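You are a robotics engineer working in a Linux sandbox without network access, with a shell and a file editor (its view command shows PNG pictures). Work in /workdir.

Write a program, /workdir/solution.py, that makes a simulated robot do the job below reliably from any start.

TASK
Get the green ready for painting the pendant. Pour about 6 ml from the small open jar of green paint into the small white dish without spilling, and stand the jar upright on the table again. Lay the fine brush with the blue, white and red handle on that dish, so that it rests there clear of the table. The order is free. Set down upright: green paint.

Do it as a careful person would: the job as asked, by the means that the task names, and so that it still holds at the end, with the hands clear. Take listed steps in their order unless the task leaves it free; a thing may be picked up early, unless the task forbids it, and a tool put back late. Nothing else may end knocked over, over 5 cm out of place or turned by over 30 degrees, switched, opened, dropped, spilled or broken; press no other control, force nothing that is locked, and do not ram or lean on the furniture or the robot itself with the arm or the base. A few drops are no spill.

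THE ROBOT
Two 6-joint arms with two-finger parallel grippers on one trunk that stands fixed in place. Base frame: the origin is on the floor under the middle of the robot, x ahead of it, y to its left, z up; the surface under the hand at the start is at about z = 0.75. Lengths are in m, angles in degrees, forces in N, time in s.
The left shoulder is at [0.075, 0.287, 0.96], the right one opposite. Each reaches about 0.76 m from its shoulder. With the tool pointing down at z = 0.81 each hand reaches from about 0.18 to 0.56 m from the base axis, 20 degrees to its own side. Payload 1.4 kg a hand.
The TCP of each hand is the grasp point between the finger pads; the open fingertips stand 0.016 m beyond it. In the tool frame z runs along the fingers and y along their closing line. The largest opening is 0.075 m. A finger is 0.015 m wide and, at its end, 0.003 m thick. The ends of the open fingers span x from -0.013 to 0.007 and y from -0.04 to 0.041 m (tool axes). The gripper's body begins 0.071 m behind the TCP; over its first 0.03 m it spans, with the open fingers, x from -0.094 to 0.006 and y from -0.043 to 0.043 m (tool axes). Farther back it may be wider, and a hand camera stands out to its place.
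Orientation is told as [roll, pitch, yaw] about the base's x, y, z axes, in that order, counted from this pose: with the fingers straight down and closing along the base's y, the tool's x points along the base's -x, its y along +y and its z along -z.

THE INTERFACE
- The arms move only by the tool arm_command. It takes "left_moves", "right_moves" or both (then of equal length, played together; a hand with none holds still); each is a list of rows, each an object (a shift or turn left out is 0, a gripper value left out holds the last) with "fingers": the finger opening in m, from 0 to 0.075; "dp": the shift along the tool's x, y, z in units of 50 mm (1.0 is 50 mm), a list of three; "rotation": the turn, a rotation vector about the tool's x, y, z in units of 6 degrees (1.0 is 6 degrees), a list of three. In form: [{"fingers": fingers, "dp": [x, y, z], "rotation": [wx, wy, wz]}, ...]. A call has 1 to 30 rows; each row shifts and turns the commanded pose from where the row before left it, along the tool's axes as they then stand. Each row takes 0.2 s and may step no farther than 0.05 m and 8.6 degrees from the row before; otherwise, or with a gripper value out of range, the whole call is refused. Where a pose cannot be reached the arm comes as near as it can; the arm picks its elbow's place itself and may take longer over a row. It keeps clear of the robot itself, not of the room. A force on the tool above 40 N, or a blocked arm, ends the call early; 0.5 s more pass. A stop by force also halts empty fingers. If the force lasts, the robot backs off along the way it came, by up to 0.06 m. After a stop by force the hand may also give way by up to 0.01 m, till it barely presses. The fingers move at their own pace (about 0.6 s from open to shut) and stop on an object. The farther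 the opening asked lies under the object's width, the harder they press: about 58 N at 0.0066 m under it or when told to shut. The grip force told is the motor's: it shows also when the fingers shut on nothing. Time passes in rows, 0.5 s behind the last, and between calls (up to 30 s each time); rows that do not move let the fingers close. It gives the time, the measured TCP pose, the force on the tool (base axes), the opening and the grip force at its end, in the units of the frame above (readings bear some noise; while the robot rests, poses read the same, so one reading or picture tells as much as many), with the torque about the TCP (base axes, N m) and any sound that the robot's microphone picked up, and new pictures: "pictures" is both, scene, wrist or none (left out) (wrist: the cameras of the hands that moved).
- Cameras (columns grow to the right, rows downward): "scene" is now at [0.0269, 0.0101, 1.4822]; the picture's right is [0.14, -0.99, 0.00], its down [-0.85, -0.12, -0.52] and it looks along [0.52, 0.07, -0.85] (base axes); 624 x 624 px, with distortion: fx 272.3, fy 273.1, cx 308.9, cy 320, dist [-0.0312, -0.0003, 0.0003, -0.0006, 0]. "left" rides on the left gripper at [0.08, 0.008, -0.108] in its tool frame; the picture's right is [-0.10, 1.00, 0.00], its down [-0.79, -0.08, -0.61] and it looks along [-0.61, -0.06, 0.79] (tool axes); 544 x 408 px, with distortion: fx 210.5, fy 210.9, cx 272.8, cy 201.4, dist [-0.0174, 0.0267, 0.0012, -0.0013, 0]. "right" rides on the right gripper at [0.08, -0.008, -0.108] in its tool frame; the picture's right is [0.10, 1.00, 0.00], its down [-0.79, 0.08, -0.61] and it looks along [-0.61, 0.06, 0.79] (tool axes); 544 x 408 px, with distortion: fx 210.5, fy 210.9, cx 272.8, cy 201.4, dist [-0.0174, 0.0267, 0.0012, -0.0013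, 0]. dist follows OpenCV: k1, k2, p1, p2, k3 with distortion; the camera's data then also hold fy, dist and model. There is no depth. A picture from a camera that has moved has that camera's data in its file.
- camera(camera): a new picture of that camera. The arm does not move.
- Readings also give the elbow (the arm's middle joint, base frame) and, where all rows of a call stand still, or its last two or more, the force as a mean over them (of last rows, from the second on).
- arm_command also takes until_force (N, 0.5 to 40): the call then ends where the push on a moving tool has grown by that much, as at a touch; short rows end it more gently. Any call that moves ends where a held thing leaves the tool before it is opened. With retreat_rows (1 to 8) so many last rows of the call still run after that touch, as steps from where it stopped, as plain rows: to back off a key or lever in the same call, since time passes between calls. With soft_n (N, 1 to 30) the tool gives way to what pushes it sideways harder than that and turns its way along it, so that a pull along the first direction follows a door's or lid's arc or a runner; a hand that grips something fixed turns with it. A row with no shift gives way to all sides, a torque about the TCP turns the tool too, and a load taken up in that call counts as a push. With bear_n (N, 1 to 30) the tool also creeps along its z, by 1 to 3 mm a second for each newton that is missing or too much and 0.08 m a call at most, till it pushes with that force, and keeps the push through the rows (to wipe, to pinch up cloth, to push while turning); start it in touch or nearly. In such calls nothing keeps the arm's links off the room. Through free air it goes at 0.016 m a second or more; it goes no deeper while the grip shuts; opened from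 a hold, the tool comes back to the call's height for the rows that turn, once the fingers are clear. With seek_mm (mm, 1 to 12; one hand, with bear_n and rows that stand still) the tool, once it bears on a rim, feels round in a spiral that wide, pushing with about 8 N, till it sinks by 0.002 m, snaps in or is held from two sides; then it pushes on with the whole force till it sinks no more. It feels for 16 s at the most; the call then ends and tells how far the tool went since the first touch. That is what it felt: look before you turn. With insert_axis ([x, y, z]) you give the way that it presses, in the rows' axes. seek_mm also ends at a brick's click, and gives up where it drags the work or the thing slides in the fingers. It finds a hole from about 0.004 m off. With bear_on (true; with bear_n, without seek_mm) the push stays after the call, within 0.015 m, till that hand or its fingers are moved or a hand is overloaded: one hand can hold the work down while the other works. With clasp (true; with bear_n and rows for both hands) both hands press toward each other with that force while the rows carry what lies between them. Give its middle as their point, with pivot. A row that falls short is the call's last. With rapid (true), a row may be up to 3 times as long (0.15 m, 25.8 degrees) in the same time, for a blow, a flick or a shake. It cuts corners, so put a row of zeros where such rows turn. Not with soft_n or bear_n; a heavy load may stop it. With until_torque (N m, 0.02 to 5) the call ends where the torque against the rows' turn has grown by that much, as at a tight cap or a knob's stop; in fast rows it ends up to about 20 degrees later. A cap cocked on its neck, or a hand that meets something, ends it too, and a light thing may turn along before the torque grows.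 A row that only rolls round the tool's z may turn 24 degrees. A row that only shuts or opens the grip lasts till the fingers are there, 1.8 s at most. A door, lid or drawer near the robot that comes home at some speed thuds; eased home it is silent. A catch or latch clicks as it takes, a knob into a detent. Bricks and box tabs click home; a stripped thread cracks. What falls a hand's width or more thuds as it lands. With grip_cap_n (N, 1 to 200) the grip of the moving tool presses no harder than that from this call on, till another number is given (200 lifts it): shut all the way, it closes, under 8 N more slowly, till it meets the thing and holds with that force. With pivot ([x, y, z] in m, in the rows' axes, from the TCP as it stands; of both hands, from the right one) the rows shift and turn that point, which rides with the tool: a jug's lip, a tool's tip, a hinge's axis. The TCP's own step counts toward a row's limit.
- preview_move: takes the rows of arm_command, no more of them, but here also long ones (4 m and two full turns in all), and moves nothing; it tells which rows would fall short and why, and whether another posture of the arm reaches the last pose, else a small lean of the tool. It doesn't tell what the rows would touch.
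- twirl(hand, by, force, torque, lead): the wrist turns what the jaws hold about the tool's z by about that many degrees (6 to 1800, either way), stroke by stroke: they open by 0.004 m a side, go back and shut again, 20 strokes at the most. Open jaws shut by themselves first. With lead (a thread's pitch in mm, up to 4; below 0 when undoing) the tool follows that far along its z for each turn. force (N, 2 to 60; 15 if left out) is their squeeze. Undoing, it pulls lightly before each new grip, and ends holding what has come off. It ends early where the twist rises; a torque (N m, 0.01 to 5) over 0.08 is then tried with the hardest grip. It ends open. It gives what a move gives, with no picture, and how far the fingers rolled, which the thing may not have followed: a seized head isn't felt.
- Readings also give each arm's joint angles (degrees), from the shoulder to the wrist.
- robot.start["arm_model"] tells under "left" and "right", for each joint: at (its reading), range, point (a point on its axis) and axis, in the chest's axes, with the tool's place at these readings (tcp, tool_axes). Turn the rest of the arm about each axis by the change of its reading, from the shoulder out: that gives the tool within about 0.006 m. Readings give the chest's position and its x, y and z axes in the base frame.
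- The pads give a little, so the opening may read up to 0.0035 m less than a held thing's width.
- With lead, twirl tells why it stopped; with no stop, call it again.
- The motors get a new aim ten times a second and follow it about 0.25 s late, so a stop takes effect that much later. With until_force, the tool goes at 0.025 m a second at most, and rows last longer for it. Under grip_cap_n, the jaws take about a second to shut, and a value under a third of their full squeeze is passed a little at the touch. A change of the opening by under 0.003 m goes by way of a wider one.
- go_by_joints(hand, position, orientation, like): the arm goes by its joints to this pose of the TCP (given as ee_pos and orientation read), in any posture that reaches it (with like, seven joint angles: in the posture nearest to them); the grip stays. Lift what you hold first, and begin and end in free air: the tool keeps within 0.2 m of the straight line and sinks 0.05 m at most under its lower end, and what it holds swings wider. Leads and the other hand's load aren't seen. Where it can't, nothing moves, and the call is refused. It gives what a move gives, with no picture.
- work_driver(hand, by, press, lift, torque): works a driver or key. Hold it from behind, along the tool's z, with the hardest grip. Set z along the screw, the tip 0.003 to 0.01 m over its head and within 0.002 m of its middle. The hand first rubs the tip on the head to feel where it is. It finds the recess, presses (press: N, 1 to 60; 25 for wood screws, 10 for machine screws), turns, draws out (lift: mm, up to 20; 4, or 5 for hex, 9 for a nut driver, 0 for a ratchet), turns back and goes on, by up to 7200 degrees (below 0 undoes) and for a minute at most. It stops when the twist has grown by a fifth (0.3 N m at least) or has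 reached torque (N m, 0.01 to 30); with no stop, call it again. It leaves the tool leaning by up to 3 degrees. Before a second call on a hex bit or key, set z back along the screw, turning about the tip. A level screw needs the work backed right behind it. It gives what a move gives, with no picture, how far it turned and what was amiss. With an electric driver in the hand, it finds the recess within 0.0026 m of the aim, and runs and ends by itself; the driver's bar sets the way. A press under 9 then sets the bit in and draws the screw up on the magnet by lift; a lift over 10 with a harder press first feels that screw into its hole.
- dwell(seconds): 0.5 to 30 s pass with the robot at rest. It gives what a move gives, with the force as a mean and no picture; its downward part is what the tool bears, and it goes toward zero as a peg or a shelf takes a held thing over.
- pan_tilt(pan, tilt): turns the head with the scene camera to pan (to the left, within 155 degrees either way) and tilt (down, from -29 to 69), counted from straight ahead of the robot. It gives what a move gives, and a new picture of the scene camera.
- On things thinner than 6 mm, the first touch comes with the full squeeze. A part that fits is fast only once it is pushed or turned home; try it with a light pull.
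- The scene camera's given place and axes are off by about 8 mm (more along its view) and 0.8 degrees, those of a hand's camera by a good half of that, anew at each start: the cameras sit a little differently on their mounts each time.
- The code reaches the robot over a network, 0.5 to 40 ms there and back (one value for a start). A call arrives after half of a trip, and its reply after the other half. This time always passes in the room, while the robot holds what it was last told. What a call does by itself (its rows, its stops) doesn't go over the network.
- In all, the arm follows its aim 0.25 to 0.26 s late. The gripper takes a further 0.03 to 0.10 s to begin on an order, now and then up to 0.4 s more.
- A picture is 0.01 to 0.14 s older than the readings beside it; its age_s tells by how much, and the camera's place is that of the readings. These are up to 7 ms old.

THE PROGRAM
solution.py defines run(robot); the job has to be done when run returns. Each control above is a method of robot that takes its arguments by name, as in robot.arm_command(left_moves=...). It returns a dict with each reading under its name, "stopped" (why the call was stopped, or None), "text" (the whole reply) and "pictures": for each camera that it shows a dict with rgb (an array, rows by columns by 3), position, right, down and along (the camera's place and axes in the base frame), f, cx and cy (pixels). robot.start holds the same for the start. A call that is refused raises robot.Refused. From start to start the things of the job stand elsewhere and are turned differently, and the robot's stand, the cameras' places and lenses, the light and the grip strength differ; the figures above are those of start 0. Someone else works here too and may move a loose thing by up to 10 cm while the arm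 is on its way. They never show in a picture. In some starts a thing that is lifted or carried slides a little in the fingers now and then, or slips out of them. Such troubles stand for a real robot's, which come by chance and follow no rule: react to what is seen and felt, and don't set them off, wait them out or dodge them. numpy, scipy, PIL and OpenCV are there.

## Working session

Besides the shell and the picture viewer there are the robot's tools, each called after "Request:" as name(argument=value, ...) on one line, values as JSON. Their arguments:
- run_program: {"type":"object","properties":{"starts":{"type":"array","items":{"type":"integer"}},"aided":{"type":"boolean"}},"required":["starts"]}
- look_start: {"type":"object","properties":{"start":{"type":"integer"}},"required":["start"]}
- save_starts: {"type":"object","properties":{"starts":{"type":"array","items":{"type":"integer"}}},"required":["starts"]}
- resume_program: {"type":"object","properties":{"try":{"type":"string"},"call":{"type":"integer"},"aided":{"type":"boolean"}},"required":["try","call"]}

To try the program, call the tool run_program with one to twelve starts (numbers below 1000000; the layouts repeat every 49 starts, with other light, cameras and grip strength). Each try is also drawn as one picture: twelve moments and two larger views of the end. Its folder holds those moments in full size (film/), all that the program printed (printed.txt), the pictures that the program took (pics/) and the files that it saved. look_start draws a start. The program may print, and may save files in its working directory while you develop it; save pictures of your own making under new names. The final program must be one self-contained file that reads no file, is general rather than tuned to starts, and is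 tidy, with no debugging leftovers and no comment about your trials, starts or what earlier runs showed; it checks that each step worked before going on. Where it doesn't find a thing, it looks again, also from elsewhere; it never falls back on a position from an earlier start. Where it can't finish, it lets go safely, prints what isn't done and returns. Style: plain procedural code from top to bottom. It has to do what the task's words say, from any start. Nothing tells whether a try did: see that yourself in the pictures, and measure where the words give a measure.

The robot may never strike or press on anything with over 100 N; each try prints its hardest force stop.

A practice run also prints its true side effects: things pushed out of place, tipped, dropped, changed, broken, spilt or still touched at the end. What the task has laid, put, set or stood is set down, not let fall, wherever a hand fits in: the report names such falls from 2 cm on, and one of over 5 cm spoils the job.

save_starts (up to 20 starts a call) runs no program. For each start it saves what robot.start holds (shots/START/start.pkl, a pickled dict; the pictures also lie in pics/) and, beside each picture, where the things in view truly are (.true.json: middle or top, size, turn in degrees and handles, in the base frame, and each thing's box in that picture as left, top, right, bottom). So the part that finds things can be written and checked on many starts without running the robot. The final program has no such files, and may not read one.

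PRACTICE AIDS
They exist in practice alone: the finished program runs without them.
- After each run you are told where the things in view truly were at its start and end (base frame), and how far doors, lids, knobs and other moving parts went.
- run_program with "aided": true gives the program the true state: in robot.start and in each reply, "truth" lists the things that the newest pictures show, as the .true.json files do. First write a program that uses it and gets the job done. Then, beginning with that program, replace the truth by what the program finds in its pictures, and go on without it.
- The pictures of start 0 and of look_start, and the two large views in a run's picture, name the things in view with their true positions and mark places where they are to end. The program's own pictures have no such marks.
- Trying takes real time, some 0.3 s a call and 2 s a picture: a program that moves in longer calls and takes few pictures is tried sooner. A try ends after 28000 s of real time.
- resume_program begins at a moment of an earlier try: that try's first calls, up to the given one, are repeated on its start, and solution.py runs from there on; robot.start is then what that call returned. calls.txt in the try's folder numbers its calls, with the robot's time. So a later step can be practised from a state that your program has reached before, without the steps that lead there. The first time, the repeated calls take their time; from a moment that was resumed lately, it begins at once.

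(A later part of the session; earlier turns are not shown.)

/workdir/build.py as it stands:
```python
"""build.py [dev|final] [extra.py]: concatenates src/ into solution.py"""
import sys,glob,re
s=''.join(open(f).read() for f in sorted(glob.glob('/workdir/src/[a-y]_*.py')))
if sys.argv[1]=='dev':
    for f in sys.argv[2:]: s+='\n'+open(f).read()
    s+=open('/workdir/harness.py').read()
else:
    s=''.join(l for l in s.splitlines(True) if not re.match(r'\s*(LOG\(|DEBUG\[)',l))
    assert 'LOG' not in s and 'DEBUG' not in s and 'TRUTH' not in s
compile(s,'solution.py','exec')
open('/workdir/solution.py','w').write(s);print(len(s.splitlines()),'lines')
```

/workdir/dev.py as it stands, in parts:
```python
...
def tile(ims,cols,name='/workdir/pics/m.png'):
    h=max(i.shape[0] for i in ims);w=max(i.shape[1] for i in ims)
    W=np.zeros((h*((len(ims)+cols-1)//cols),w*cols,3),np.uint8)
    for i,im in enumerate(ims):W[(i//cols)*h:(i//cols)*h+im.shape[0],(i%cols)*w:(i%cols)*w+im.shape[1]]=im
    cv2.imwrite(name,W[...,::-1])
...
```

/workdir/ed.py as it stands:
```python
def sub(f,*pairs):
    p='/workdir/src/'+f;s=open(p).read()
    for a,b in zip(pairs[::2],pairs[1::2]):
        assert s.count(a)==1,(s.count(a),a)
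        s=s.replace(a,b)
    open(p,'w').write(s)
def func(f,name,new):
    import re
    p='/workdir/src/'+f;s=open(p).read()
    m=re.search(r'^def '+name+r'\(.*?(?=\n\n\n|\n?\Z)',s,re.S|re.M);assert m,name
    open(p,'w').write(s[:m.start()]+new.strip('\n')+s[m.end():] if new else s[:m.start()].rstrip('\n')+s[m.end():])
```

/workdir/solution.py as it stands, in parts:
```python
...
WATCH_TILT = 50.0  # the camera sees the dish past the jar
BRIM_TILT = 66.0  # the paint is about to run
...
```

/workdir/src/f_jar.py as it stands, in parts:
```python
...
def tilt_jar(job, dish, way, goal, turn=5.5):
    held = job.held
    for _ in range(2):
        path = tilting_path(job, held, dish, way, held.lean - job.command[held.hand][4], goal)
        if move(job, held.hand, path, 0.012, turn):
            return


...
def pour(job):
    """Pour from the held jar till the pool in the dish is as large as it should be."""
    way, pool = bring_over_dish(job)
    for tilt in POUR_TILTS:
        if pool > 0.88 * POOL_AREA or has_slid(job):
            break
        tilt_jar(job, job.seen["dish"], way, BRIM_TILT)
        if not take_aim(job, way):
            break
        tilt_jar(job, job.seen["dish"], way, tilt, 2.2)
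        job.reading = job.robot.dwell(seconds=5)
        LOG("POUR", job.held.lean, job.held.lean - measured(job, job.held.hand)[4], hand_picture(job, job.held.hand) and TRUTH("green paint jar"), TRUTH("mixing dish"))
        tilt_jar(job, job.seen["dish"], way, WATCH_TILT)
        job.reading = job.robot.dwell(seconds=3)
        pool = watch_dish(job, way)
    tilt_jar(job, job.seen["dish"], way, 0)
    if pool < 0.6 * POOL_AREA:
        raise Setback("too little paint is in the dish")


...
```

Request:
run_program(starts=[221,222,223,224,225,226,227,228,229,230,231,232])

```text
start 221: the program ran to its end; ended at 172 s after 175 calls; force stops 0; side effects: none; picture: runs/052_start221/film.png
truly, at the start (base frame, m): green paint jar middle [0.573, -0.053, 0.768], turned 20.0 degrees; mixing dish middle [0.298, 0.081, 0.763], turned -161.0 degrees; work table top [0.665, -0.05, 0.75], turned -90.0 degrees; fine paint brush middle [0.246, -0.219, 0.753], turned 37.0 degrees; flat paint brush middle [0.405, 0.285, 0.754], turned -98.0 degrees; resin brush middle [0.438, 0.285, 0.753], turned -94.0 degrees; half-painted pendant middle [0.45, -0.051, 0.751], turned -90.0 degrees; green paint jar lid middle [0.502, -0.147, 0.755], turned -90.0 degrees; blue paint jar lid middle [0.525, -0.325, 0.785], turned -80.0 degrees; yellow paint jar lid middle [0.655, 0.078, 0.785], turned -68.0 degrees; wooden liner brush middle [0.415, -0.395, 0.753], turned 103.0 degrees; orange paint jar lid middle [0.664, 0.153, 0.785], turned -124.0 degrees; blue paint jar middle [0.525, -0.325, 0.768], turned -80.0 degrees; yellow paint jar middle [0.655, 0.078, 0.768], turned -68.0 degrees; orange paint jar middle [0.664, 0.153, 0.768], turned -124.0 degrees
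truly, at the end (base frame, m): green paint jar middle [0.578, -0.062, 0.768], turned 18.0 degrees; mixing dish middle [0.298, 0.081, 0.763], turned -161.0 degrees; work table top [0.665, -0.05, 0.75], turned -90.0 degrees; fine paint brush middle [0.298, 0.084, 0.778], turned -33.0 degrees; yellow pendant middle [0.48, 0.51, 0.805], turned -90.0 degrees; banding wheel middle [0.48, 0.51, 0.798], turned to -0.0 degrees (shut 0.0, open 360.0); wooden liner brush middle [0.415, -0.395, 0.753], turned 103.0 degrees; sponge middle [0.43, -0.55, 0.766]; pencil middle [0.38, 0.57, 0.754], turned -86.0 degrees; cotton bud middle [0.485, -0.41, 0.752], turned 70.0 degrees; banding wheel base middle [0.48, 0.51, 0.768], turned -90.0 degrees; cotton bud middle [0.508, -0.435, 0.752], turned 81.0 degrees; blue paint jar lid middle [0.525, -0.325, 0.785], turned -80.0 degrees; flat paint brush middle [0.405, 0.285, 0.754], turned -98.0 degrees; necklace middle [0.522, -0.512, 0.752], turned -90.0 degrees; resin brush middle [0.438, 0.285, 0.753], turned -94.0 degrees
truly, parts that move: banding wheel turns from 0 (shut) to 360 (open) degrees: -0 at the start, -0 to -0 on the way, -0 at the end

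start 222: the program ran to its end; ended at 181 s after 161 calls; force stops 0; side effects: none; picture: runs/052_start222/film.png
truly, at the start (base frame, m): green paint jar middle [0.671, 0.007, 0.768], turned -24.0 degrees; mixing dish middle [0.325, 0.053, 0.763], turned -35.0 degrees; work table top [0.765, 0.0, 0.75], turned -90.0 degrees; fine paint brush middle [0.375, -0.165, 0.753], turned -19.0 degrees; half-painted pendant middle [0.55, -0.002, 0.751], turned -90.0 degrees; flat paint brush middle [0.505, 0.335, 0.754], turned -98.0 degrees; green paint jar lid middle [0.602, -0.097, 0.755], turned -90.0 degrees; resin brush middle [0.538, 0.335, 0.753], turned -94.0 degrees; wooden liner brush middle [0.515, -0.345, 0.753], turned 103.0 degrees; blue paint jar lid middle [0.625, -0.275, 0.785], turned -80.0 degrees; blue paint jar middle [0.625, -0.275, 0.768], turned -80.0 degrees; cotton bud middle [0.585, -0.36, 0.752], turned 70.0 degrees
truly, at the end (base frame, m): green paint jar middle [0.665, 0.003, 0.768], turned -26.0 degrees; mixing dish middle [0.325, 0.053, 0.763], turned -35.0 degrees; work table top [0.765, 0.0, 0.75], turned -90.0 degrees; fine paint brush middle [0.327, 0.058, 0.778], turned -9.0 degrees; sponge middle [0.53, -0.5, 0.766]; wooden liner brush middle [0.515, -0.345, 0.753], turned 103.0 degrees; flat paint brush middle [0.505, 0.335, 0.754], turned -98.0 degrees; yellow pendant middle [0.58, 0.56, 0.805], turned -90.0 degrees; banding wheel middle [0.58, 0.56, 0.798], turned to -0.0 degrees (shut 0.0, open 360.0); resin brush middle [0.538, 0.335, 0.753], turned -94.0 degrees; pencil middle [0.48, 0.62, 0.754], turned -86.0 degrees; cotton bud middle [0.585, -0.36, 0.752], turned 70.0 degrees; banding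 wheel base middle [0.58, 0.56, 0.768], turned -90.0 degrees; cotton bud middle [0.608, -0.385, 0.752], turned 81.0 degrees; necklace middle [0.622, -0.462, 0.752], turned -90.0 degrees; blue paint jar lid middle [0.625, -0.275, 0.785], turned -80.0 degrees
truly, parts that move: banding wheel turns from 0 (shut) to 360 (open) degrees: -0 at the start, -0 to -0 on the way, -0 at the end

start 223: the program ran to its end; ended at 177 s after 200 calls; force stops 0; side effects: none; picture: runs/052_start223/film.png
truly, at the start (base frame, m): green paint jar middle [0.64, -0.035, 0.768], turned -36.0 degrees; mixing dish middle [0.253, 0.115, 0.763], turned 134.0 degrees; work table top [0.715, 0.05, 0.75], turned -90.0 degrees; fine paint brush middle [0.252, -0.117, 0.753], turned 42.0 degrees; wooden liner brush middle [0.465, -0.295, 0.753], turned 103.0 degrees; green paint jar lid middle [0.552, -0.047, 0.755], turned -90.0 degrees; half-painted pendant middle [0.5, 0.049, 0.751], turned -90.0 degrees; blue paint jar lid middle [0.575, -0.225, 0.785], turned -80.0 degrees; blue paint jar middle [0.575, -0.225, 0.768], turned -80.0 degrees; cotton bud middle [0.535, -0.31, 0.752], turned 70.0 degrees; cotton bud middle [0.558, -0.335, 0.752], turned 81.0 degrees; red and white earring middle [0.647, -0.124, 0.751], turned 122.0 degrees; sponge middle [0.48, -0.45, 0.766]; flat paint brush middle [0.455, 0.385, 0.754], turned -98.0 degrees; water glass middle [0.65, -0.315, 0.787], turned -90.0 degrees; red and green earring middle [0.688, -0.176, 0.751], turned -70.0 degrees
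truly, at the end (base frame, m): green paint jar middle [0.649, -0.041, 0.768], turned -36.0 degrees; mixing dish middle [0.253, 0.115, 0.763], turned 134.0 degrees; work table top [0.715, 0.05, 0.75], turned -90.0 degrees; fine paint brush middle [0.253, 0.116, 0.778], turned -21.0 degrees; sponge middle [0.48, -0.45, 0.766]; flat paint brush middle [0.455, 0.385, 0.754], turned -98.0 degrees; resin brush middle [0.488, 0.385, 0.753], turned -94.0 degrees; wooden liner brush middle [0.465, -0.295, 0.753], turned 103.0 degrees; yellow pendant middle [0.53, 0.61, 0.805], turned -90.0 degrees; banding wheel middle [0.53, 0.61, 0.798], turned to -0.0 degrees (shut 0.0, open 360.0); necklace middle [0.572, -0.412, 0.752], turned -90.0 degrees; cotton bud middle [0.535, -0.31, 0.752], turned 70.0 degrees; cotton bud middle [0.558, -0.335, 0.752], turned 81.0 degrees; banding wheel base middle [0.53, 0.61, 0.768], turned -90.0 degrees; pencil middle [0.43, 0.67, 0.754], turned -86.0 degrees; blue paint jar lid middle [0.575, -0.225, 0.785], turned -80.0 degrees
truly, parts that move: banding wheel turns from 0 (shut) to 360 (open) degrees: -0 at the start, -0 to -0 on the way, -0 at the end

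start 224: the program ran to its end; ended at 177 s after 178 calls; force stops 0; side effects: none; picture: runs/052_start224/film.png
truly, at the start (base frame, m): green paint jar middle [0.627, -0.052, 0.768], turned 79.0 degrees; mixing dish middle [0.247, 0.086, 0.763], turned -127.0 degrees; work table top [0.715, 0.0, 0.75], turned -90.0 degrees; fine paint brush middle [0.295, -0.157, 0.753], turned 107.0 degrees; half-painted pendant middle [0.5, -0.001, 0.751], turned -90.0 degrees; green paint jar lid middle [0.552, -0.097, 0.755], turned -90.0 degrees; blue paint jar lid middle [0.575, -0.275, 0.785], turned -80.0 degrees; wooden liner brush middle [0.465, -0.345, 0.753], turned 103.0 degrees; blue paint jar middle [0.575, -0.275, 0.768], turned -80.0 degrees; cotton bud middle [0.535, -0.36, 0.752], turned 70.0 degrees; red and white earring middle [0.647, -0.174, 0.751], turned 122.0 degrees; flat paint brush middle [0.455, 0.335, 0.754], turned -98.0 degrees; cotton bud middle [0.558, -0.385, 0.752], turned 81.0 degrees; resin brush middle [0.488, 0.335, 0.753], turned -94.0 degrees
truly, at the end (base frame, m): green paint jar middle [0.624, -0.066, 0.768], turned 77.0 degrees; mixing dish middle [0.247, 0.086, 0.763], turned -127.0 degrees; work table top [0.715, 0.0, 0.75], turned -90.0 degrees; fine paint brush middle [0.248, 0.089, 0.778], turned 93.0 degrees; sponge middle [0.48, -0.5, 0.766]; wooden liner brush middle [0.465, -0.345, 0.753], turned 103.0 degrees; yellow pendant middle [0.53, 0.56, 0.805], turned -90.0 degrees; flat paint brush middle [0.455, 0.335, 0.754], turned -98.0 degrees; banding wheel middle [0.53, 0.56, 0.798], turned to -0.0 degrees (shut 0.0, open 360.0); resin brush middle [0.488, 0.335, 0.753], turned -94.0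 degrees; cotton bud middle [0.535, -0.36, 0.752], turned 70.0 degrees; pencil middle [0.43, 0.62, 0.754], turned -86.0 degrees; cotton bud middle [0.558, -0.385, 0.752], turned 81.0 degrees; necklace middle [0.572, -0.462, 0.752], turned -90.0 degrees; banding wheel base middle [0.53, 0.56, 0.768], turned -90.0 degrees; blue paint jar lid middle [0.575, -0.275, 0.785], turned -80.0 degrees
truly, parts that move: banding wheel turns from 0 (shut) to 360 (open) degrees: -0 at the start, -0 to -0 on the way, -0 at the end

start 225: the program ran to its end; ended at 207 s after 232 calls; force stops 0; side effects: none; picture: runs/052_start225/film.png
truly, at the start (base frame, m): green paint jar middle [0.563, -0.241, 0.768], turned -22.0 degrees; mixing dish middle [0.48, 0.071, 0.763], turned 158.0 degrees; work table top [0.765, -0.05, 0.75], turned -90.0 degrees; fine paint brush middle [0.321, -0.148, 0.753], turned -115.0 degrees; wooden liner brush middle [0.515, -0.395, 0.753], turned 103.0 degrees; sponge middle [0.53, -0.55, 0.766]; half-painted pendant middle [0.55, -0.052, 0.751], turned -90.0 degrees; flat paint brush middle [0.505, 0.285, 0.754], turned -98.0 degrees; cotton bud middle [0.585, -0.41, 0.752], turned 70.0 degrees; resin brush middle [0.538, 0.285, 0.753], turned -94.0 degrees; cotton bud middle [0.608, -0.435, 0.752], turned 81.0 degrees; necklace middle [0.622, -0.512, 0.752], turned -90.0 degrees
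truly, at the end (base frame, m): green paint jar middle [0.567, -0.229, 0.768], turned -21.0 degrees; mixing dish middle [0.478, 0.071, 0.763], turned 151.0 degrees; work table top [0.765, -0.05, 0.75], turned -90.0 degrees; fine paint brush middle [0.486, 0.067, 0.778], turned -55.0 degrees; wooden liner brush middle [0.515, -0.395, 0.753], turned 103.0 degrees; pencil middle [0.48, 0.57, 0.754], turned -86.0 degrees; yellow pendant middle [0.58, 0.51, 0.805], turned -90.0 degrees; banding wheel middle [0.58, 0.51, 0.798], turned to -0.0 degrees (shut 0.0, open 360.0); sponge middle [0.53, -0.55, 0.766]; flat paint brush middle [0.505, 0.285, 0.754], turned -98.0 degrees; banding wheel base middle [0.58, 0.51, 0.768], turned -90.0 degrees; resin brush middle [0.538, 0.285, 0.753], turned -94.0 degrees; cotton bud middle [0.585, -0.41, 0.752], turned 70.0 degrees; cotton bud middle [0.608, -0.435, 0.752], turned 81.0 degrees; blue paint jar lid middle [0.625, -0.325, 0.785], turned -80.0 degrees; necklace middle [0.622, -0.512, 0.752], turned -90.0 degrees
truly, parts that move: banding wheel turns from 0 (shut) to 360 (open) degrees: -0 at the start, -0 to -0 on the way, -0 at the end
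Setback: the brush is not where it was expected

start 226: the program ran to its end; ended at 165 s after 167 calls; force stops 0; side effects: none; picture: runs/052_start226/film.png
truly, at the start (base frame, m): green paint jar middle [0.667, -0.113, 0.768], turned -101.0 degrees; mixing dish middle [0.462, -0.022, 0.763], turned 163.0 degrees; work table top [0.765, 0.0, 0.75], turned -90.0 degrees; fine paint brush middle [0.293, -0.089, 0.753], turned -36.0 degrees; wooden liner brush middle [0.515, -0.345, 0.753], turned 103.0 degrees; half-painted pendant middle [0.55, -0.002, 0.751], turned -90.0 degrees; green paint jar lid middle [0.602, -0.097, 0.755], turned -90.0 degrees; blue paint jar lid middle [0.625, -0.275, 0.785], turned -80.0 degrees; blue paint jar middle [0.625, -0.275, 0.768], turned -80.0 degrees; flat paint brush middle [0.505, 0.335, 0.754], turned -98.0 degrees; resin brush middle [0.538, 0.335, 0.753], turned -94.0 degrees
truly, at the end (base frame, m): green paint jar middle [0.672, -0.109, 0.768], turned -97.0 degrees; mixing dish middle [0.462, -0.022, 0.763], turned 163.0 degrees; work table top [0.765, 0.0, 0.75], turned -90.0 degrees; fine paint brush middle [0.463, -0.016, 0.778], turned -54.0 degrees; sponge middle [0.53, -0.5, 0.766]; wooden liner brush middle [0.515, -0.345, 0.753], turned 103.0 degrees; flat paint brush middle [0.505, 0.335, 0.754], turned -98.0 degrees; yellow pendant middle [0.58, 0.56, 0.805], turned -90.0 degrees; resin brush middle [0.538, 0.335, 0.753], turned -94.0 degrees; banding wheel middle [0.58, 0.56, 0.798], turned to -0.0 degrees (shut 0.0, open 360.0); pencil middle [0.48, 0.62, 0.754], turned -86.0 degrees; cotton bud middle [0.585, -0.36, 0.752], turned 70.0 degrees; cotton bud middle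 [0.608, -0.385, 0.752], turned 81.0 degrees; banding wheel base middle [0.58, 0.56, 0.768], turned -90.0 degrees; necklace middle [0.622, -0.462, 0.752], turned -90.0 degrees; blue paint jar lid middle [0.625, -0.275, 0.785], turned -80.0 degrees
truly, parts that move: banding wheel turns from 0 (shut) to 360 (open) degrees: -0 at the start, -0 to -0 on the way, -0 at the end

start 227: the program ran to its end; ended at 222 s after 260 calls; force stops 0; side effects: none; picture: runs/052_start227/film.png
truly, at the start (base frame, m): green paint jar middle [0.575, -0.191, 0.768], turned -164.0 degrees; mixing dish middle [0.35, 0.178, 0.763], turned 15.0 degrees; work table top [0.715, 0.0, 0.75], turned -90.0 degrees; fine paint brush middle [0.241, -0.149, 0.753], turned -117.0 degrees; sponge middle [0.48, -0.5, 0.766]; wooden liner brush middle [0.465, -0.345, 0.753], turned 103.0 degrees; flat paint brush middle [0.455, 0.335, 0.754], turned -98.0 degrees; resin brush middle [0.488, 0.335, 0.753], turned -94.0 degrees; half-painted pendant middle [0.5, -0.001, 0.751], turned -90.0 degrees; cotton bud middle [0.535, -0.36, 0.752], turned 70.0 degrees; cotton bud middle [0.558, -0.385, 0.752], turned 81.0 degrees; necklace middle [0.572, -0.462, 0.752], turned -90.0 degrees; blue paint jar lid middle [0.575, -0.275, 0.785], turned -80.0 degrees; blue paint jar middle [0.575, -0.275, 0.768], turned -80.0 degrees; green paint jar lid middle [0.552, -0.097, 0.755], turned -90.0 degrees; water glass middle [0.65, -0.365, 0.787], turned -90.0 degrees
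truly, at the end (base frame, m): green paint jar middle [0.579, -0.185, 0.768], turned -163.0 degrees; mixing dish middle [0.348, 0.177, 0.763], turned 7.0 degrees; work table top [0.715, 0.0, 0.75], turned -90.0 degrees; fine paint brush middle [0.351, 0.177, 0.778], turned -47.0 degrees; flat paint brush middle [0.455, 0.335, 0.754], turned -98.0 degrees; yellow pendant middle [0.53, 0.56, 0.805], turned -90.0 degrees; banding wheel middle [0.53, 0.56, 0.798], turned to -0.0 degrees (shut 0.0, open 360.0); sponge middle [0.48, -0.5, 0.766]; resin brush middle [0.488, 0.335, 0.753], turned -94.0 degrees; pencil middle [0.43, 0.62, 0.754], turned -86.0 degrees; wooden liner brush middle [0.465, -0.345, 0.753], turned 103.0 degrees; banding wheel base middle [0.53, 0.56, 0.768], turned -90.0 degrees; cotton bud middle [0.535, -0.36, 0.752], turned 70.0 degrees; cotton bud middle [0.558, -0.385, 0.752], turned 81.0 degrees; necklace middle [0.572, -0.462, 0.752], turned -90.0 degrees; blue paint jar lid middle [0.575, -0.275, 0.785], turned -80.0 degrees
truly, parts that move: banding wheel turns from 0 (shut) to 360 (open) degrees: -0 at the start, -0 to -0 on the way, -0 at the end

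start 228: the program ran to its end; ended at 160 s after 165 calls; force stops 0; side effects: none; picture: runs/052_start228/film.png
truly, at the start (base frame, m): green paint jar middle [0.573, 0.018, 0.768], turned -119.0 degrees; mixing dish middle [0.406, -0.029, 0.763], turned 83.0 degrees; work table top [0.715, -0.05, 0.75], turned -90.0 degrees; fine paint brush middle [0.242, -0.04, 0.753], turned -175.0 degrees; flat paint brush middle [0.455, 0.285, 0.754], turned -98.0 degrees; green paint jar lid middle [0.552, -0.147, 0.755], turned -90.0 degrees; blue paint jar lid middle [0.575, -0.325, 0.785], turned -80.0 degrees; wooden liner brush middle [0.465, -0.395, 0.753], turned 103.0 degrees; half-painted pendant middle [0.5, -0.051, 0.751], turned -90.0 degrees; resin brush middle [0.488, 0.285, 0.753], turned -94.0 degrees; blue paint jar middle [0.575, -0.325, 0.768], turned -80.0 degrees; cotton bud middle [0.535, -0.41, 0.752], turned 70.0 degrees; red and white earring middle [0.647, -0.224, 0.751], turned 122.0 degrees; cotton bud middle [0.558, -0.435, 0.752], turned 81.0 degrees; water glass middle [0.65, -0.415, 0.787], turned -90.0 degrees; red and green earring middle [0.688, -0.276, 0.751], turned -70.0 degrees
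truly, at the end (base frame, m): green paint jar middle [0.573, 0.026, 0.768], turned -117.0 degrees; mixing dish middle [0.406, -0.029, 0.763], turned 83.0 degrees; work table top [0.715, -0.05, 0.75], turned -90.0 degrees; fine paint brush middle [0.405, -0.022, 0.778], turned 125.0 degrees; yellow pendant middle [0.53, 0.51, 0.805], turned -90.0 degrees; banding wheel middle [0.53, 0.51, 0.798], turned to -0.0 degrees (shut 0.0, open 360.0); pencil middle [0.43, 0.57, 0.754], turned -86.0 degrees; wooden liner brush middle [0.465, -0.395, 0.753], turned 103.0 degrees; sponge middle [0.48, -0.55, 0.766]; flat paint brush middle [0.455, 0.285, 0.754], turned -98.0 degrees; banding wheel base middle [0.53, 0.51, 0.768], turned -90.0 degrees; resin brush middle [0.488, 0.285, 0.753], turned -94.0 degrees; cotton bud middle [0.535, -0.41, 0.752], turned 70.0 degrees; cotton bud middle [0.558, -0.435, 0.752], turned 81.0 degrees; blue paint jar lid middle [0.575, -0.325, 0.785], turned -80.0 degrees; necklace middle [0.572, -0.512, 0.752], turned -90.0 degrees
truly, parts that move: banding wheel turns from 0 (shut) to 360 (open) degrees: -0 at the start, -0 to -0 on the way, -0 at the end

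start 229: the program ran to its end; ended at 195 s after 190 calls; force stops 0; side effects: none; picture: runs/052_start229/film.png
truly, at the start (base frame, m): green paint jar middle [0.585, 0.023, 0.768], turned 157.0 degrees; mixing dish middle [0.342, 0.09, 0.763], turned 156.0 degrees; work table top [0.765, -0.05, 0.75], turned -90.0 degrees; fine paint brush middle [0.473, -0.077, 0.753], turned 102.0 degrees; flat paint brush middle [0.505, 0.285, 0.754], turned -98.0 degrees; resin brush middle [0.538, 0.285, 0.753], turned -94.0 degrees; half-painted pendant middle [0.55, -0.051, 0.751], turned -90.0 degrees; green paint jar lid middle [0.602, -0.147, 0.755], turned -90.0 degrees
truly, at the end (base frame, m): green paint jar middle [0.59, 0.017, 0.768], turned 156.0 degrees; mixing dish middle [0.342, 0.09, 0.763], turned 157.0 degrees; work table top [0.765, -0.05, 0.75], turned -90.0 degrees; fine paint brush middle [0.34, 0.096, 0.778], turned 144.0 degrees; wooden liner brush middle [0.515, -0.395, 0.753], turned 103.0 degrees; yellow pendant middle [0.58, 0.51, 0.805], turned -90.0 degrees; pencil middle [0.48, 0.57, 0.754], turned -86.0 degrees; banding wheel middle [0.58, 0.51, 0.798], turned to -0.0 degrees (shut 0.0, open 360.0); sponge middle [0.53, -0.55, 0.766]; flat paint brush middle [0.505, 0.285, 0.754], turned -98.0 degrees; resin brush middle [0.538, 0.285, 0.753], turned -94.0 degrees; banding wheel base middle [0.58, 0.51, 0.768], turned -90.0 degrees; cotton bud middle [0.585, -0.41, 0.752], turned 70.0 degrees; cotton bud middle [0.608, -0.435, 0.752], turned 81.0 degrees; blue paint jar lid middle [0.625, -0.325, 0.785], turned -80.0 degrees; necklace middle [0.622, -0.512, 0.752], turned -90.0 degrees
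truly, parts that move: banding wheel turns from 0 (shut) to 360 (open) degrees: -0 at the start, -0 to -0 on the way, -0 at the end
Setback: the brush is not where it was expected

start 230: the program ran to its end; ended at 170 s after 158 calls; force stops 0; side effects: none; picture: runs/052_start230/film.png
truly, at the start (base frame, m): green paint jar middle [0.574, -0.035, 0.768], turned 45.0 degrees; mixing dish middle [0.361, 0.124, 0.763], turned 131.0 degrees; work table top [0.715, 0.0, 0.75], turned -90.0 degrees; fine paint brush middle [0.319, -0.222, 0.753], turned -112.0 degrees; flat paint brush middle [0.455, 0.335, 0.754], turned -98.0 degrees; half-painted pendant middle [0.5, -0.001, 0.751], turned -90.0 degrees; resin brush middle [0.488, 0.335, 0.753], turned -94.0 degrees; green paint jar lid middle [0.552, -0.097, 0.755], turned -90.0 degrees; wooden liner brush middle [0.465, -0.345, 0.753], turned 103.0 degrees; blue paint jar lid middle [0.575, -0.275, 0.785], turned -80.0 degrees; blue paint jar middle [0.575, -0.275, 0.768], turned -80.0 degrees
truly, at the end (base frame, m): green paint jar middle [0.585, -0.038, 0.768], turned 46.0 degrees; mixing dish middle [0.361, 0.124, 0.763], turned 130.0 degrees; work table top [0.715, 0.0, 0.75], turned -90.0 degrees; fine paint brush middle [0.365, 0.116, 0.778], turned -46.0 degrees; sponge middle [0.48, -0.5, 0.766]; wooden liner brush middle [0.465, -0.345, 0.753], turned 103.0 degrees; flat paint brush middle [0.455, 0.335, 0.754], turned -98.0 degrees; yellow pendant middle [0.53, 0.56, 0.805], turned -90.0 degrees; banding wheel middle [0.53, 0.56, 0.798], turned to -0.0 degrees (shut 0.0, open 360.0); resin brush middle [0.488, 0.335, 0.753], turned -94.0 degrees; pencil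 middle [0.43, 0.62, 0.754], turned -86.0 degrees; cotton bud middle [0.535, -0.36, 0.752], turned 70.0 degrees; banding wheel base middle [0.53, 0.56, 0.768], turned -90.0 degrees; cotton bud middle [0.558, -0.385, 0.752], turned 81.0 degrees; necklace middle [0.572, -0.462, 0.752], turned -90.0 degrees; blue paint jar lid middle [0.575, -0.275, 0.785], turned -80.0 degrees
truly, parts that move: banding wheel turns from 0 (shut) to 360 (open) degrees: -0 at the start, -0 to -0 on the way, -0 at the end

start 231: the program ran to its end; ended at 170 s after 167 calls; force stops 0; side effects: none; picture: runs/052_start231/film.png
truly, at the start (base frame, m): green paint jar middle [0.547, -0.083, 0.768], turned 78.0 degrees; mixing dish middle [0.41, 0.106, 0.763], turned -169.0 degrees; work table top [0.815, 0.0, 0.75], turned -90.0 degrees; fine paint brush middle [0.313, -0.084, 0.753], turned -67.0 degrees; sponge middle [0.58, -0.5, 0.766]; wooden liner brush middle [0.565, -0.345, 0.753], turned 103.0 degrees; cotton bud middle [0.635, -0.36, 0.752], turned 70.0 degrees
truly, at the end (base frame, m): green paint jar middle [0.551, -0.082, 0.768], turned 78.0 degrees; mixing dish middle [0.41, 0.106, 0.763], turned -170.0 degrees; work table top [0.815, 0.0, 0.75], turned -90.0 degrees; fine paint brush middle [0.417, 0.1, 0.778], turned -46.0 degrees; flat paint brush middle [0.555, 0.335, 0.754], turned -98.0 degrees; sponge middle [0.58, -0.5, 0.766]; wooden liner brush middle [0.565, -0.345, 0.753], turned 103.0 degrees; pencil middle [0.53, 0.62, 0.754], turned -86.0 degrees; resin brush middle [0.588, 0.335, 0.753], turned -94.0 degrees; yellow pendant middle [0.63, 0.56, 0.805], turned -90.0 degrees; banding wheel middle [0.63, 0.56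, 0.798], turned to -0.0 degrees (shut 0.0, open 360.0); banding wheel base middle [0.63, 0.56, 0.768], turned -90.0 degrees; cotton bud middle [0.635, -0.36, 0.752], turned 70.0 degrees; cotton bud middle [0.658, -0.385, 0.752], turned 81.0 degrees; necklace middle [0.672, -0.462, 0.752], turned -90.0 degrees; blue paint jar lid middle [0.675, -0.275, 0.785], turned -80.0 degrees
truly, parts that move: banding wheel turns from 0 (shut) to 360 (open) degrees: -0 at the start, -0 to -0 on the way, -0 at the end

start 232: the program ran to its end; ended at 203 s after 203 calls; force stops 0; side effects: none; picture: runs/052_start232/film.png
truly, at the start (base frame, m): green paint jar middle [0.665, 0.016, 0.768], turned 29.0 degrees; mixing dish middle [0.403, 0.083, 0.763], turned -64.0 degrees; work table top [0.715, 0.0, 0.75], turned -90.0 degrees; fine paint brush middle [0.272, -0.074, 0.753], turned 162.0 degrees; flat paint brush middle [0.455, 0.335, 0.754], turned -98.0 degrees; half-painted pendant middle [0.5, -0.001, 0.751], turned -90.0 degrees; resin brush middle [0.488, 0.335, 0.753], turned -94.0 degrees; green paint jar lid middle [0.552, -0.097, 0.755], turned -90.0 degrees; wooden liner brush middle [0.465, -0.345, 0.753], turned 103.0 degrees; blue paint jar lid middle [0.575, -0.275, 0.785], turned -80.0 degrees; blue paint jar middle [0.575, -0.275, 0.768], turned -80.0 degrees
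truly, at the end (base frame, m): green paint jar middle [0.67, 0.006, 0.768], turned 28.0 degrees; mixing dish middle [0.402, 0.083, 0.763], turned -66.0 degrees; work table top [0.715, 0.0, 0.75], turned -90.0 degrees; fine paint brush middle [0.395, 0.088, 0.778], turned 155.0 degrees; sponge middle [0.48, -0.5, 0.766]; wooden liner brush middle [0.465, -0.345, 0.753], turned 103.0 degrees; yellow pendant middle [0.53, 0.56, 0.805], turned -90.0 degrees; flat paint brush middle [0.455, 0.335, 0.754], turned -98.0 degrees; banding wheel middle [0.53, 0.56, 0.798], turned to -0.0 degrees (shut 0.0, open 360.0); cotton bud middle [0.535, -0.36, 0.752], turned 70.0 degrees; resin brush middle [0.488, 0.335, 0.753], turned -94.0 degrees; cotton bud middle [0.558, -0.385, 0.752], turned 81.0 degrees; pencil middle [0.43, 0.62, 0.754], turned -86.0 degrees; necklace middle [0.572, -0.462, 0.752], turned -90.0 degrees; banding wheel base middle [0.53, 0.56, 0.768], turned -90.0 degrees; blue paint jar lid middle [0.575, -0.275, 0.785], turned -80.0 degrees
truly, parts that move: banding wheel turns from 0 (shut) to 360 (open) degrees: -0 at the start, -0 to -0 on the way, -0 at the end
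Setback: the brush is not where it was expected
```

```bash
cd /workdir; python check.py 052
```

```text
221 1399.0 /081_left.png | dwells 2
222 1397.0 /084_left.png | dwells 2
223 1325.5 /104_left.png | dwells 2
224 1353.75 /096_left.png | dwells 2
225 1492.0 104_right.png | dwells 2
226 1503.0 075_right.png | dwells 2
227 1358.5 144_right.png | dwells 2
228 1463.25 075_right.png | dwells 2
229 1207.75 /084_left.png | dwells 2
230 1369.75 /080_left.png | dwells 2
231 1488.75 /080_left.png | dwells 2
232 1425.5 /085_left.png | dwells 2
```

View /workdir/pics/m.png

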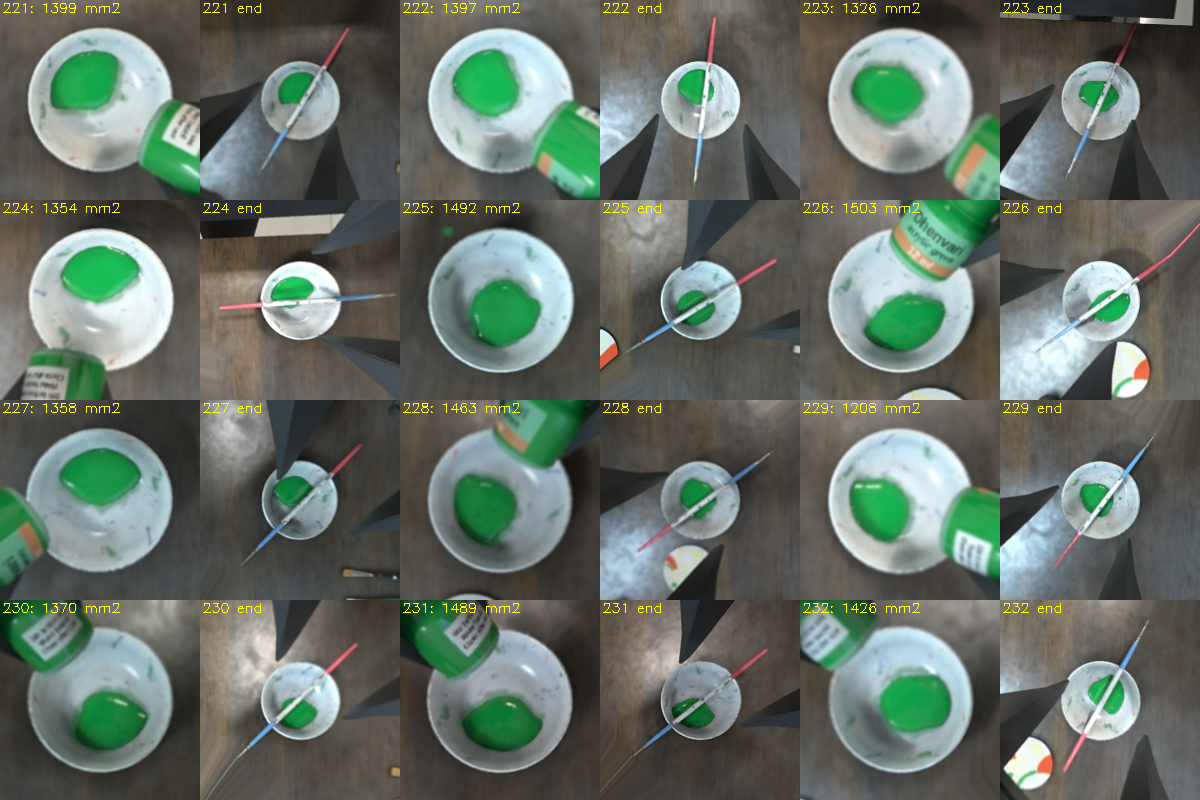

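```bash
cd /workdir; ls runs/052_start225/pics/*.png | xargs -n1 basename | tr '\n' ' '; python - <<'E'
from dev import *
fs=[f for f in sorted(glob.glob('runs/052_start225/pics/*right.png'))];i=[k for k,f in enumerate(fs) if '104_' in f][0]
ims=[]
for f in fs[i-2:i+1]:
    im=cv2.imread(f)[...,::-1].copy();cv2.putText(im,f[5:],(2,12),0,0.45,(255,255,0));ims.append(im)
tile(ims,3)
E
```

```text
000_left.png 000_right.png 000_scene.png 002_left.png 005_right.png 006_scene.png 043_right.png 048_right.png 053_right.png 058_right.png 064_right.png 066_right.png 069_right.png 071_right.png 074_right.png 076_right.png 079_right.png 090_right.png 094_right.png 104_right.png 109_right.png 112_right.png 114_right.png 117_right.png 119_right.png 122_right.png 140_right.png 142_scene.png 164_right.png 170_right.png 176_scene.png 197_right.png 203_right.png 205_right.png 207_right.png 233_right.png 235_right.png 255_right.png 
```

View /workdir/pics/m.png

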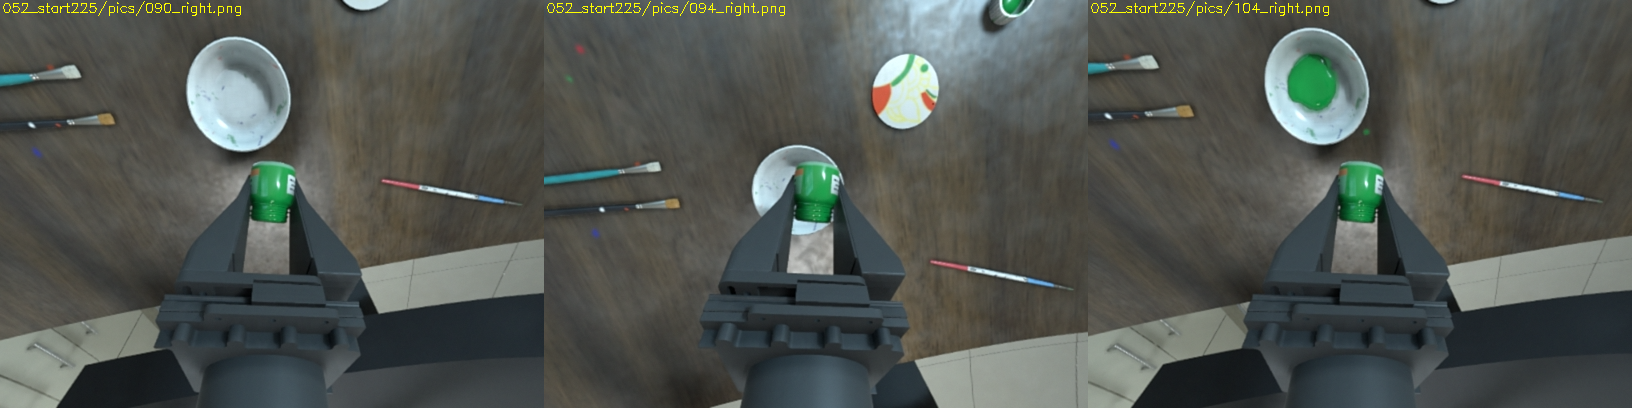

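```bash
cd /workdir; cat > e1.py <<'E'
from ed import *
sub('f_jar.py','''        tilt_jar(job, job.seen["dish"], way, WATCH_TILT)
        job.reading = job.robot.dwell(seconds=3)
''','''        tilt_jar(job, job.seen["dish"], way, BRIM_TILT)
        job.reading = job.robot.dwell(seconds=5)  # the last drop falls into the dish
        tilt_jar(job, job.seen["dish"], way, WATCH_TILT)
''')
E
python e1.py; python build.py final; cp solution.py old/final5.py; sed -n '/^def pour(/,/^def pouring_hands/p' solution.py
```

```text
1180 lines
def pour(job):
    """Pour from the held jar till the pool in the dish is as large as it should be."""
    way, pool = bring_over_dish(job)
    for tilt in POUR_TILTS:
        if pool > 0.88 * POOL_AREA or has_slid(job):
            break
        tilt_jar(job, job.seen["dish"], way, BRIM_TILT)
        if not take_aim(job, way):
            break
        tilt_jar(job, job.seen["dish"], way, tilt, 2.2)
        job.reading = job.robot.dwell(seconds=5)
        tilt_jar(job, job.seen["dish"], way, BRIM_TILT)
        job.reading = job.robot.dwell(seconds=5)  # the last drop falls into the dish
        tilt_jar(job, job.seen["dish"], way, WATCH_TILT)
        pool = watch_dish(job, way)
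    tilt_jar(job, job.seen["dish"], way, 0)
    if pool < 0.6 * POOL_AREA:
        raise Setback("too little paint is in the dish")


def pouring_hands(job):
```

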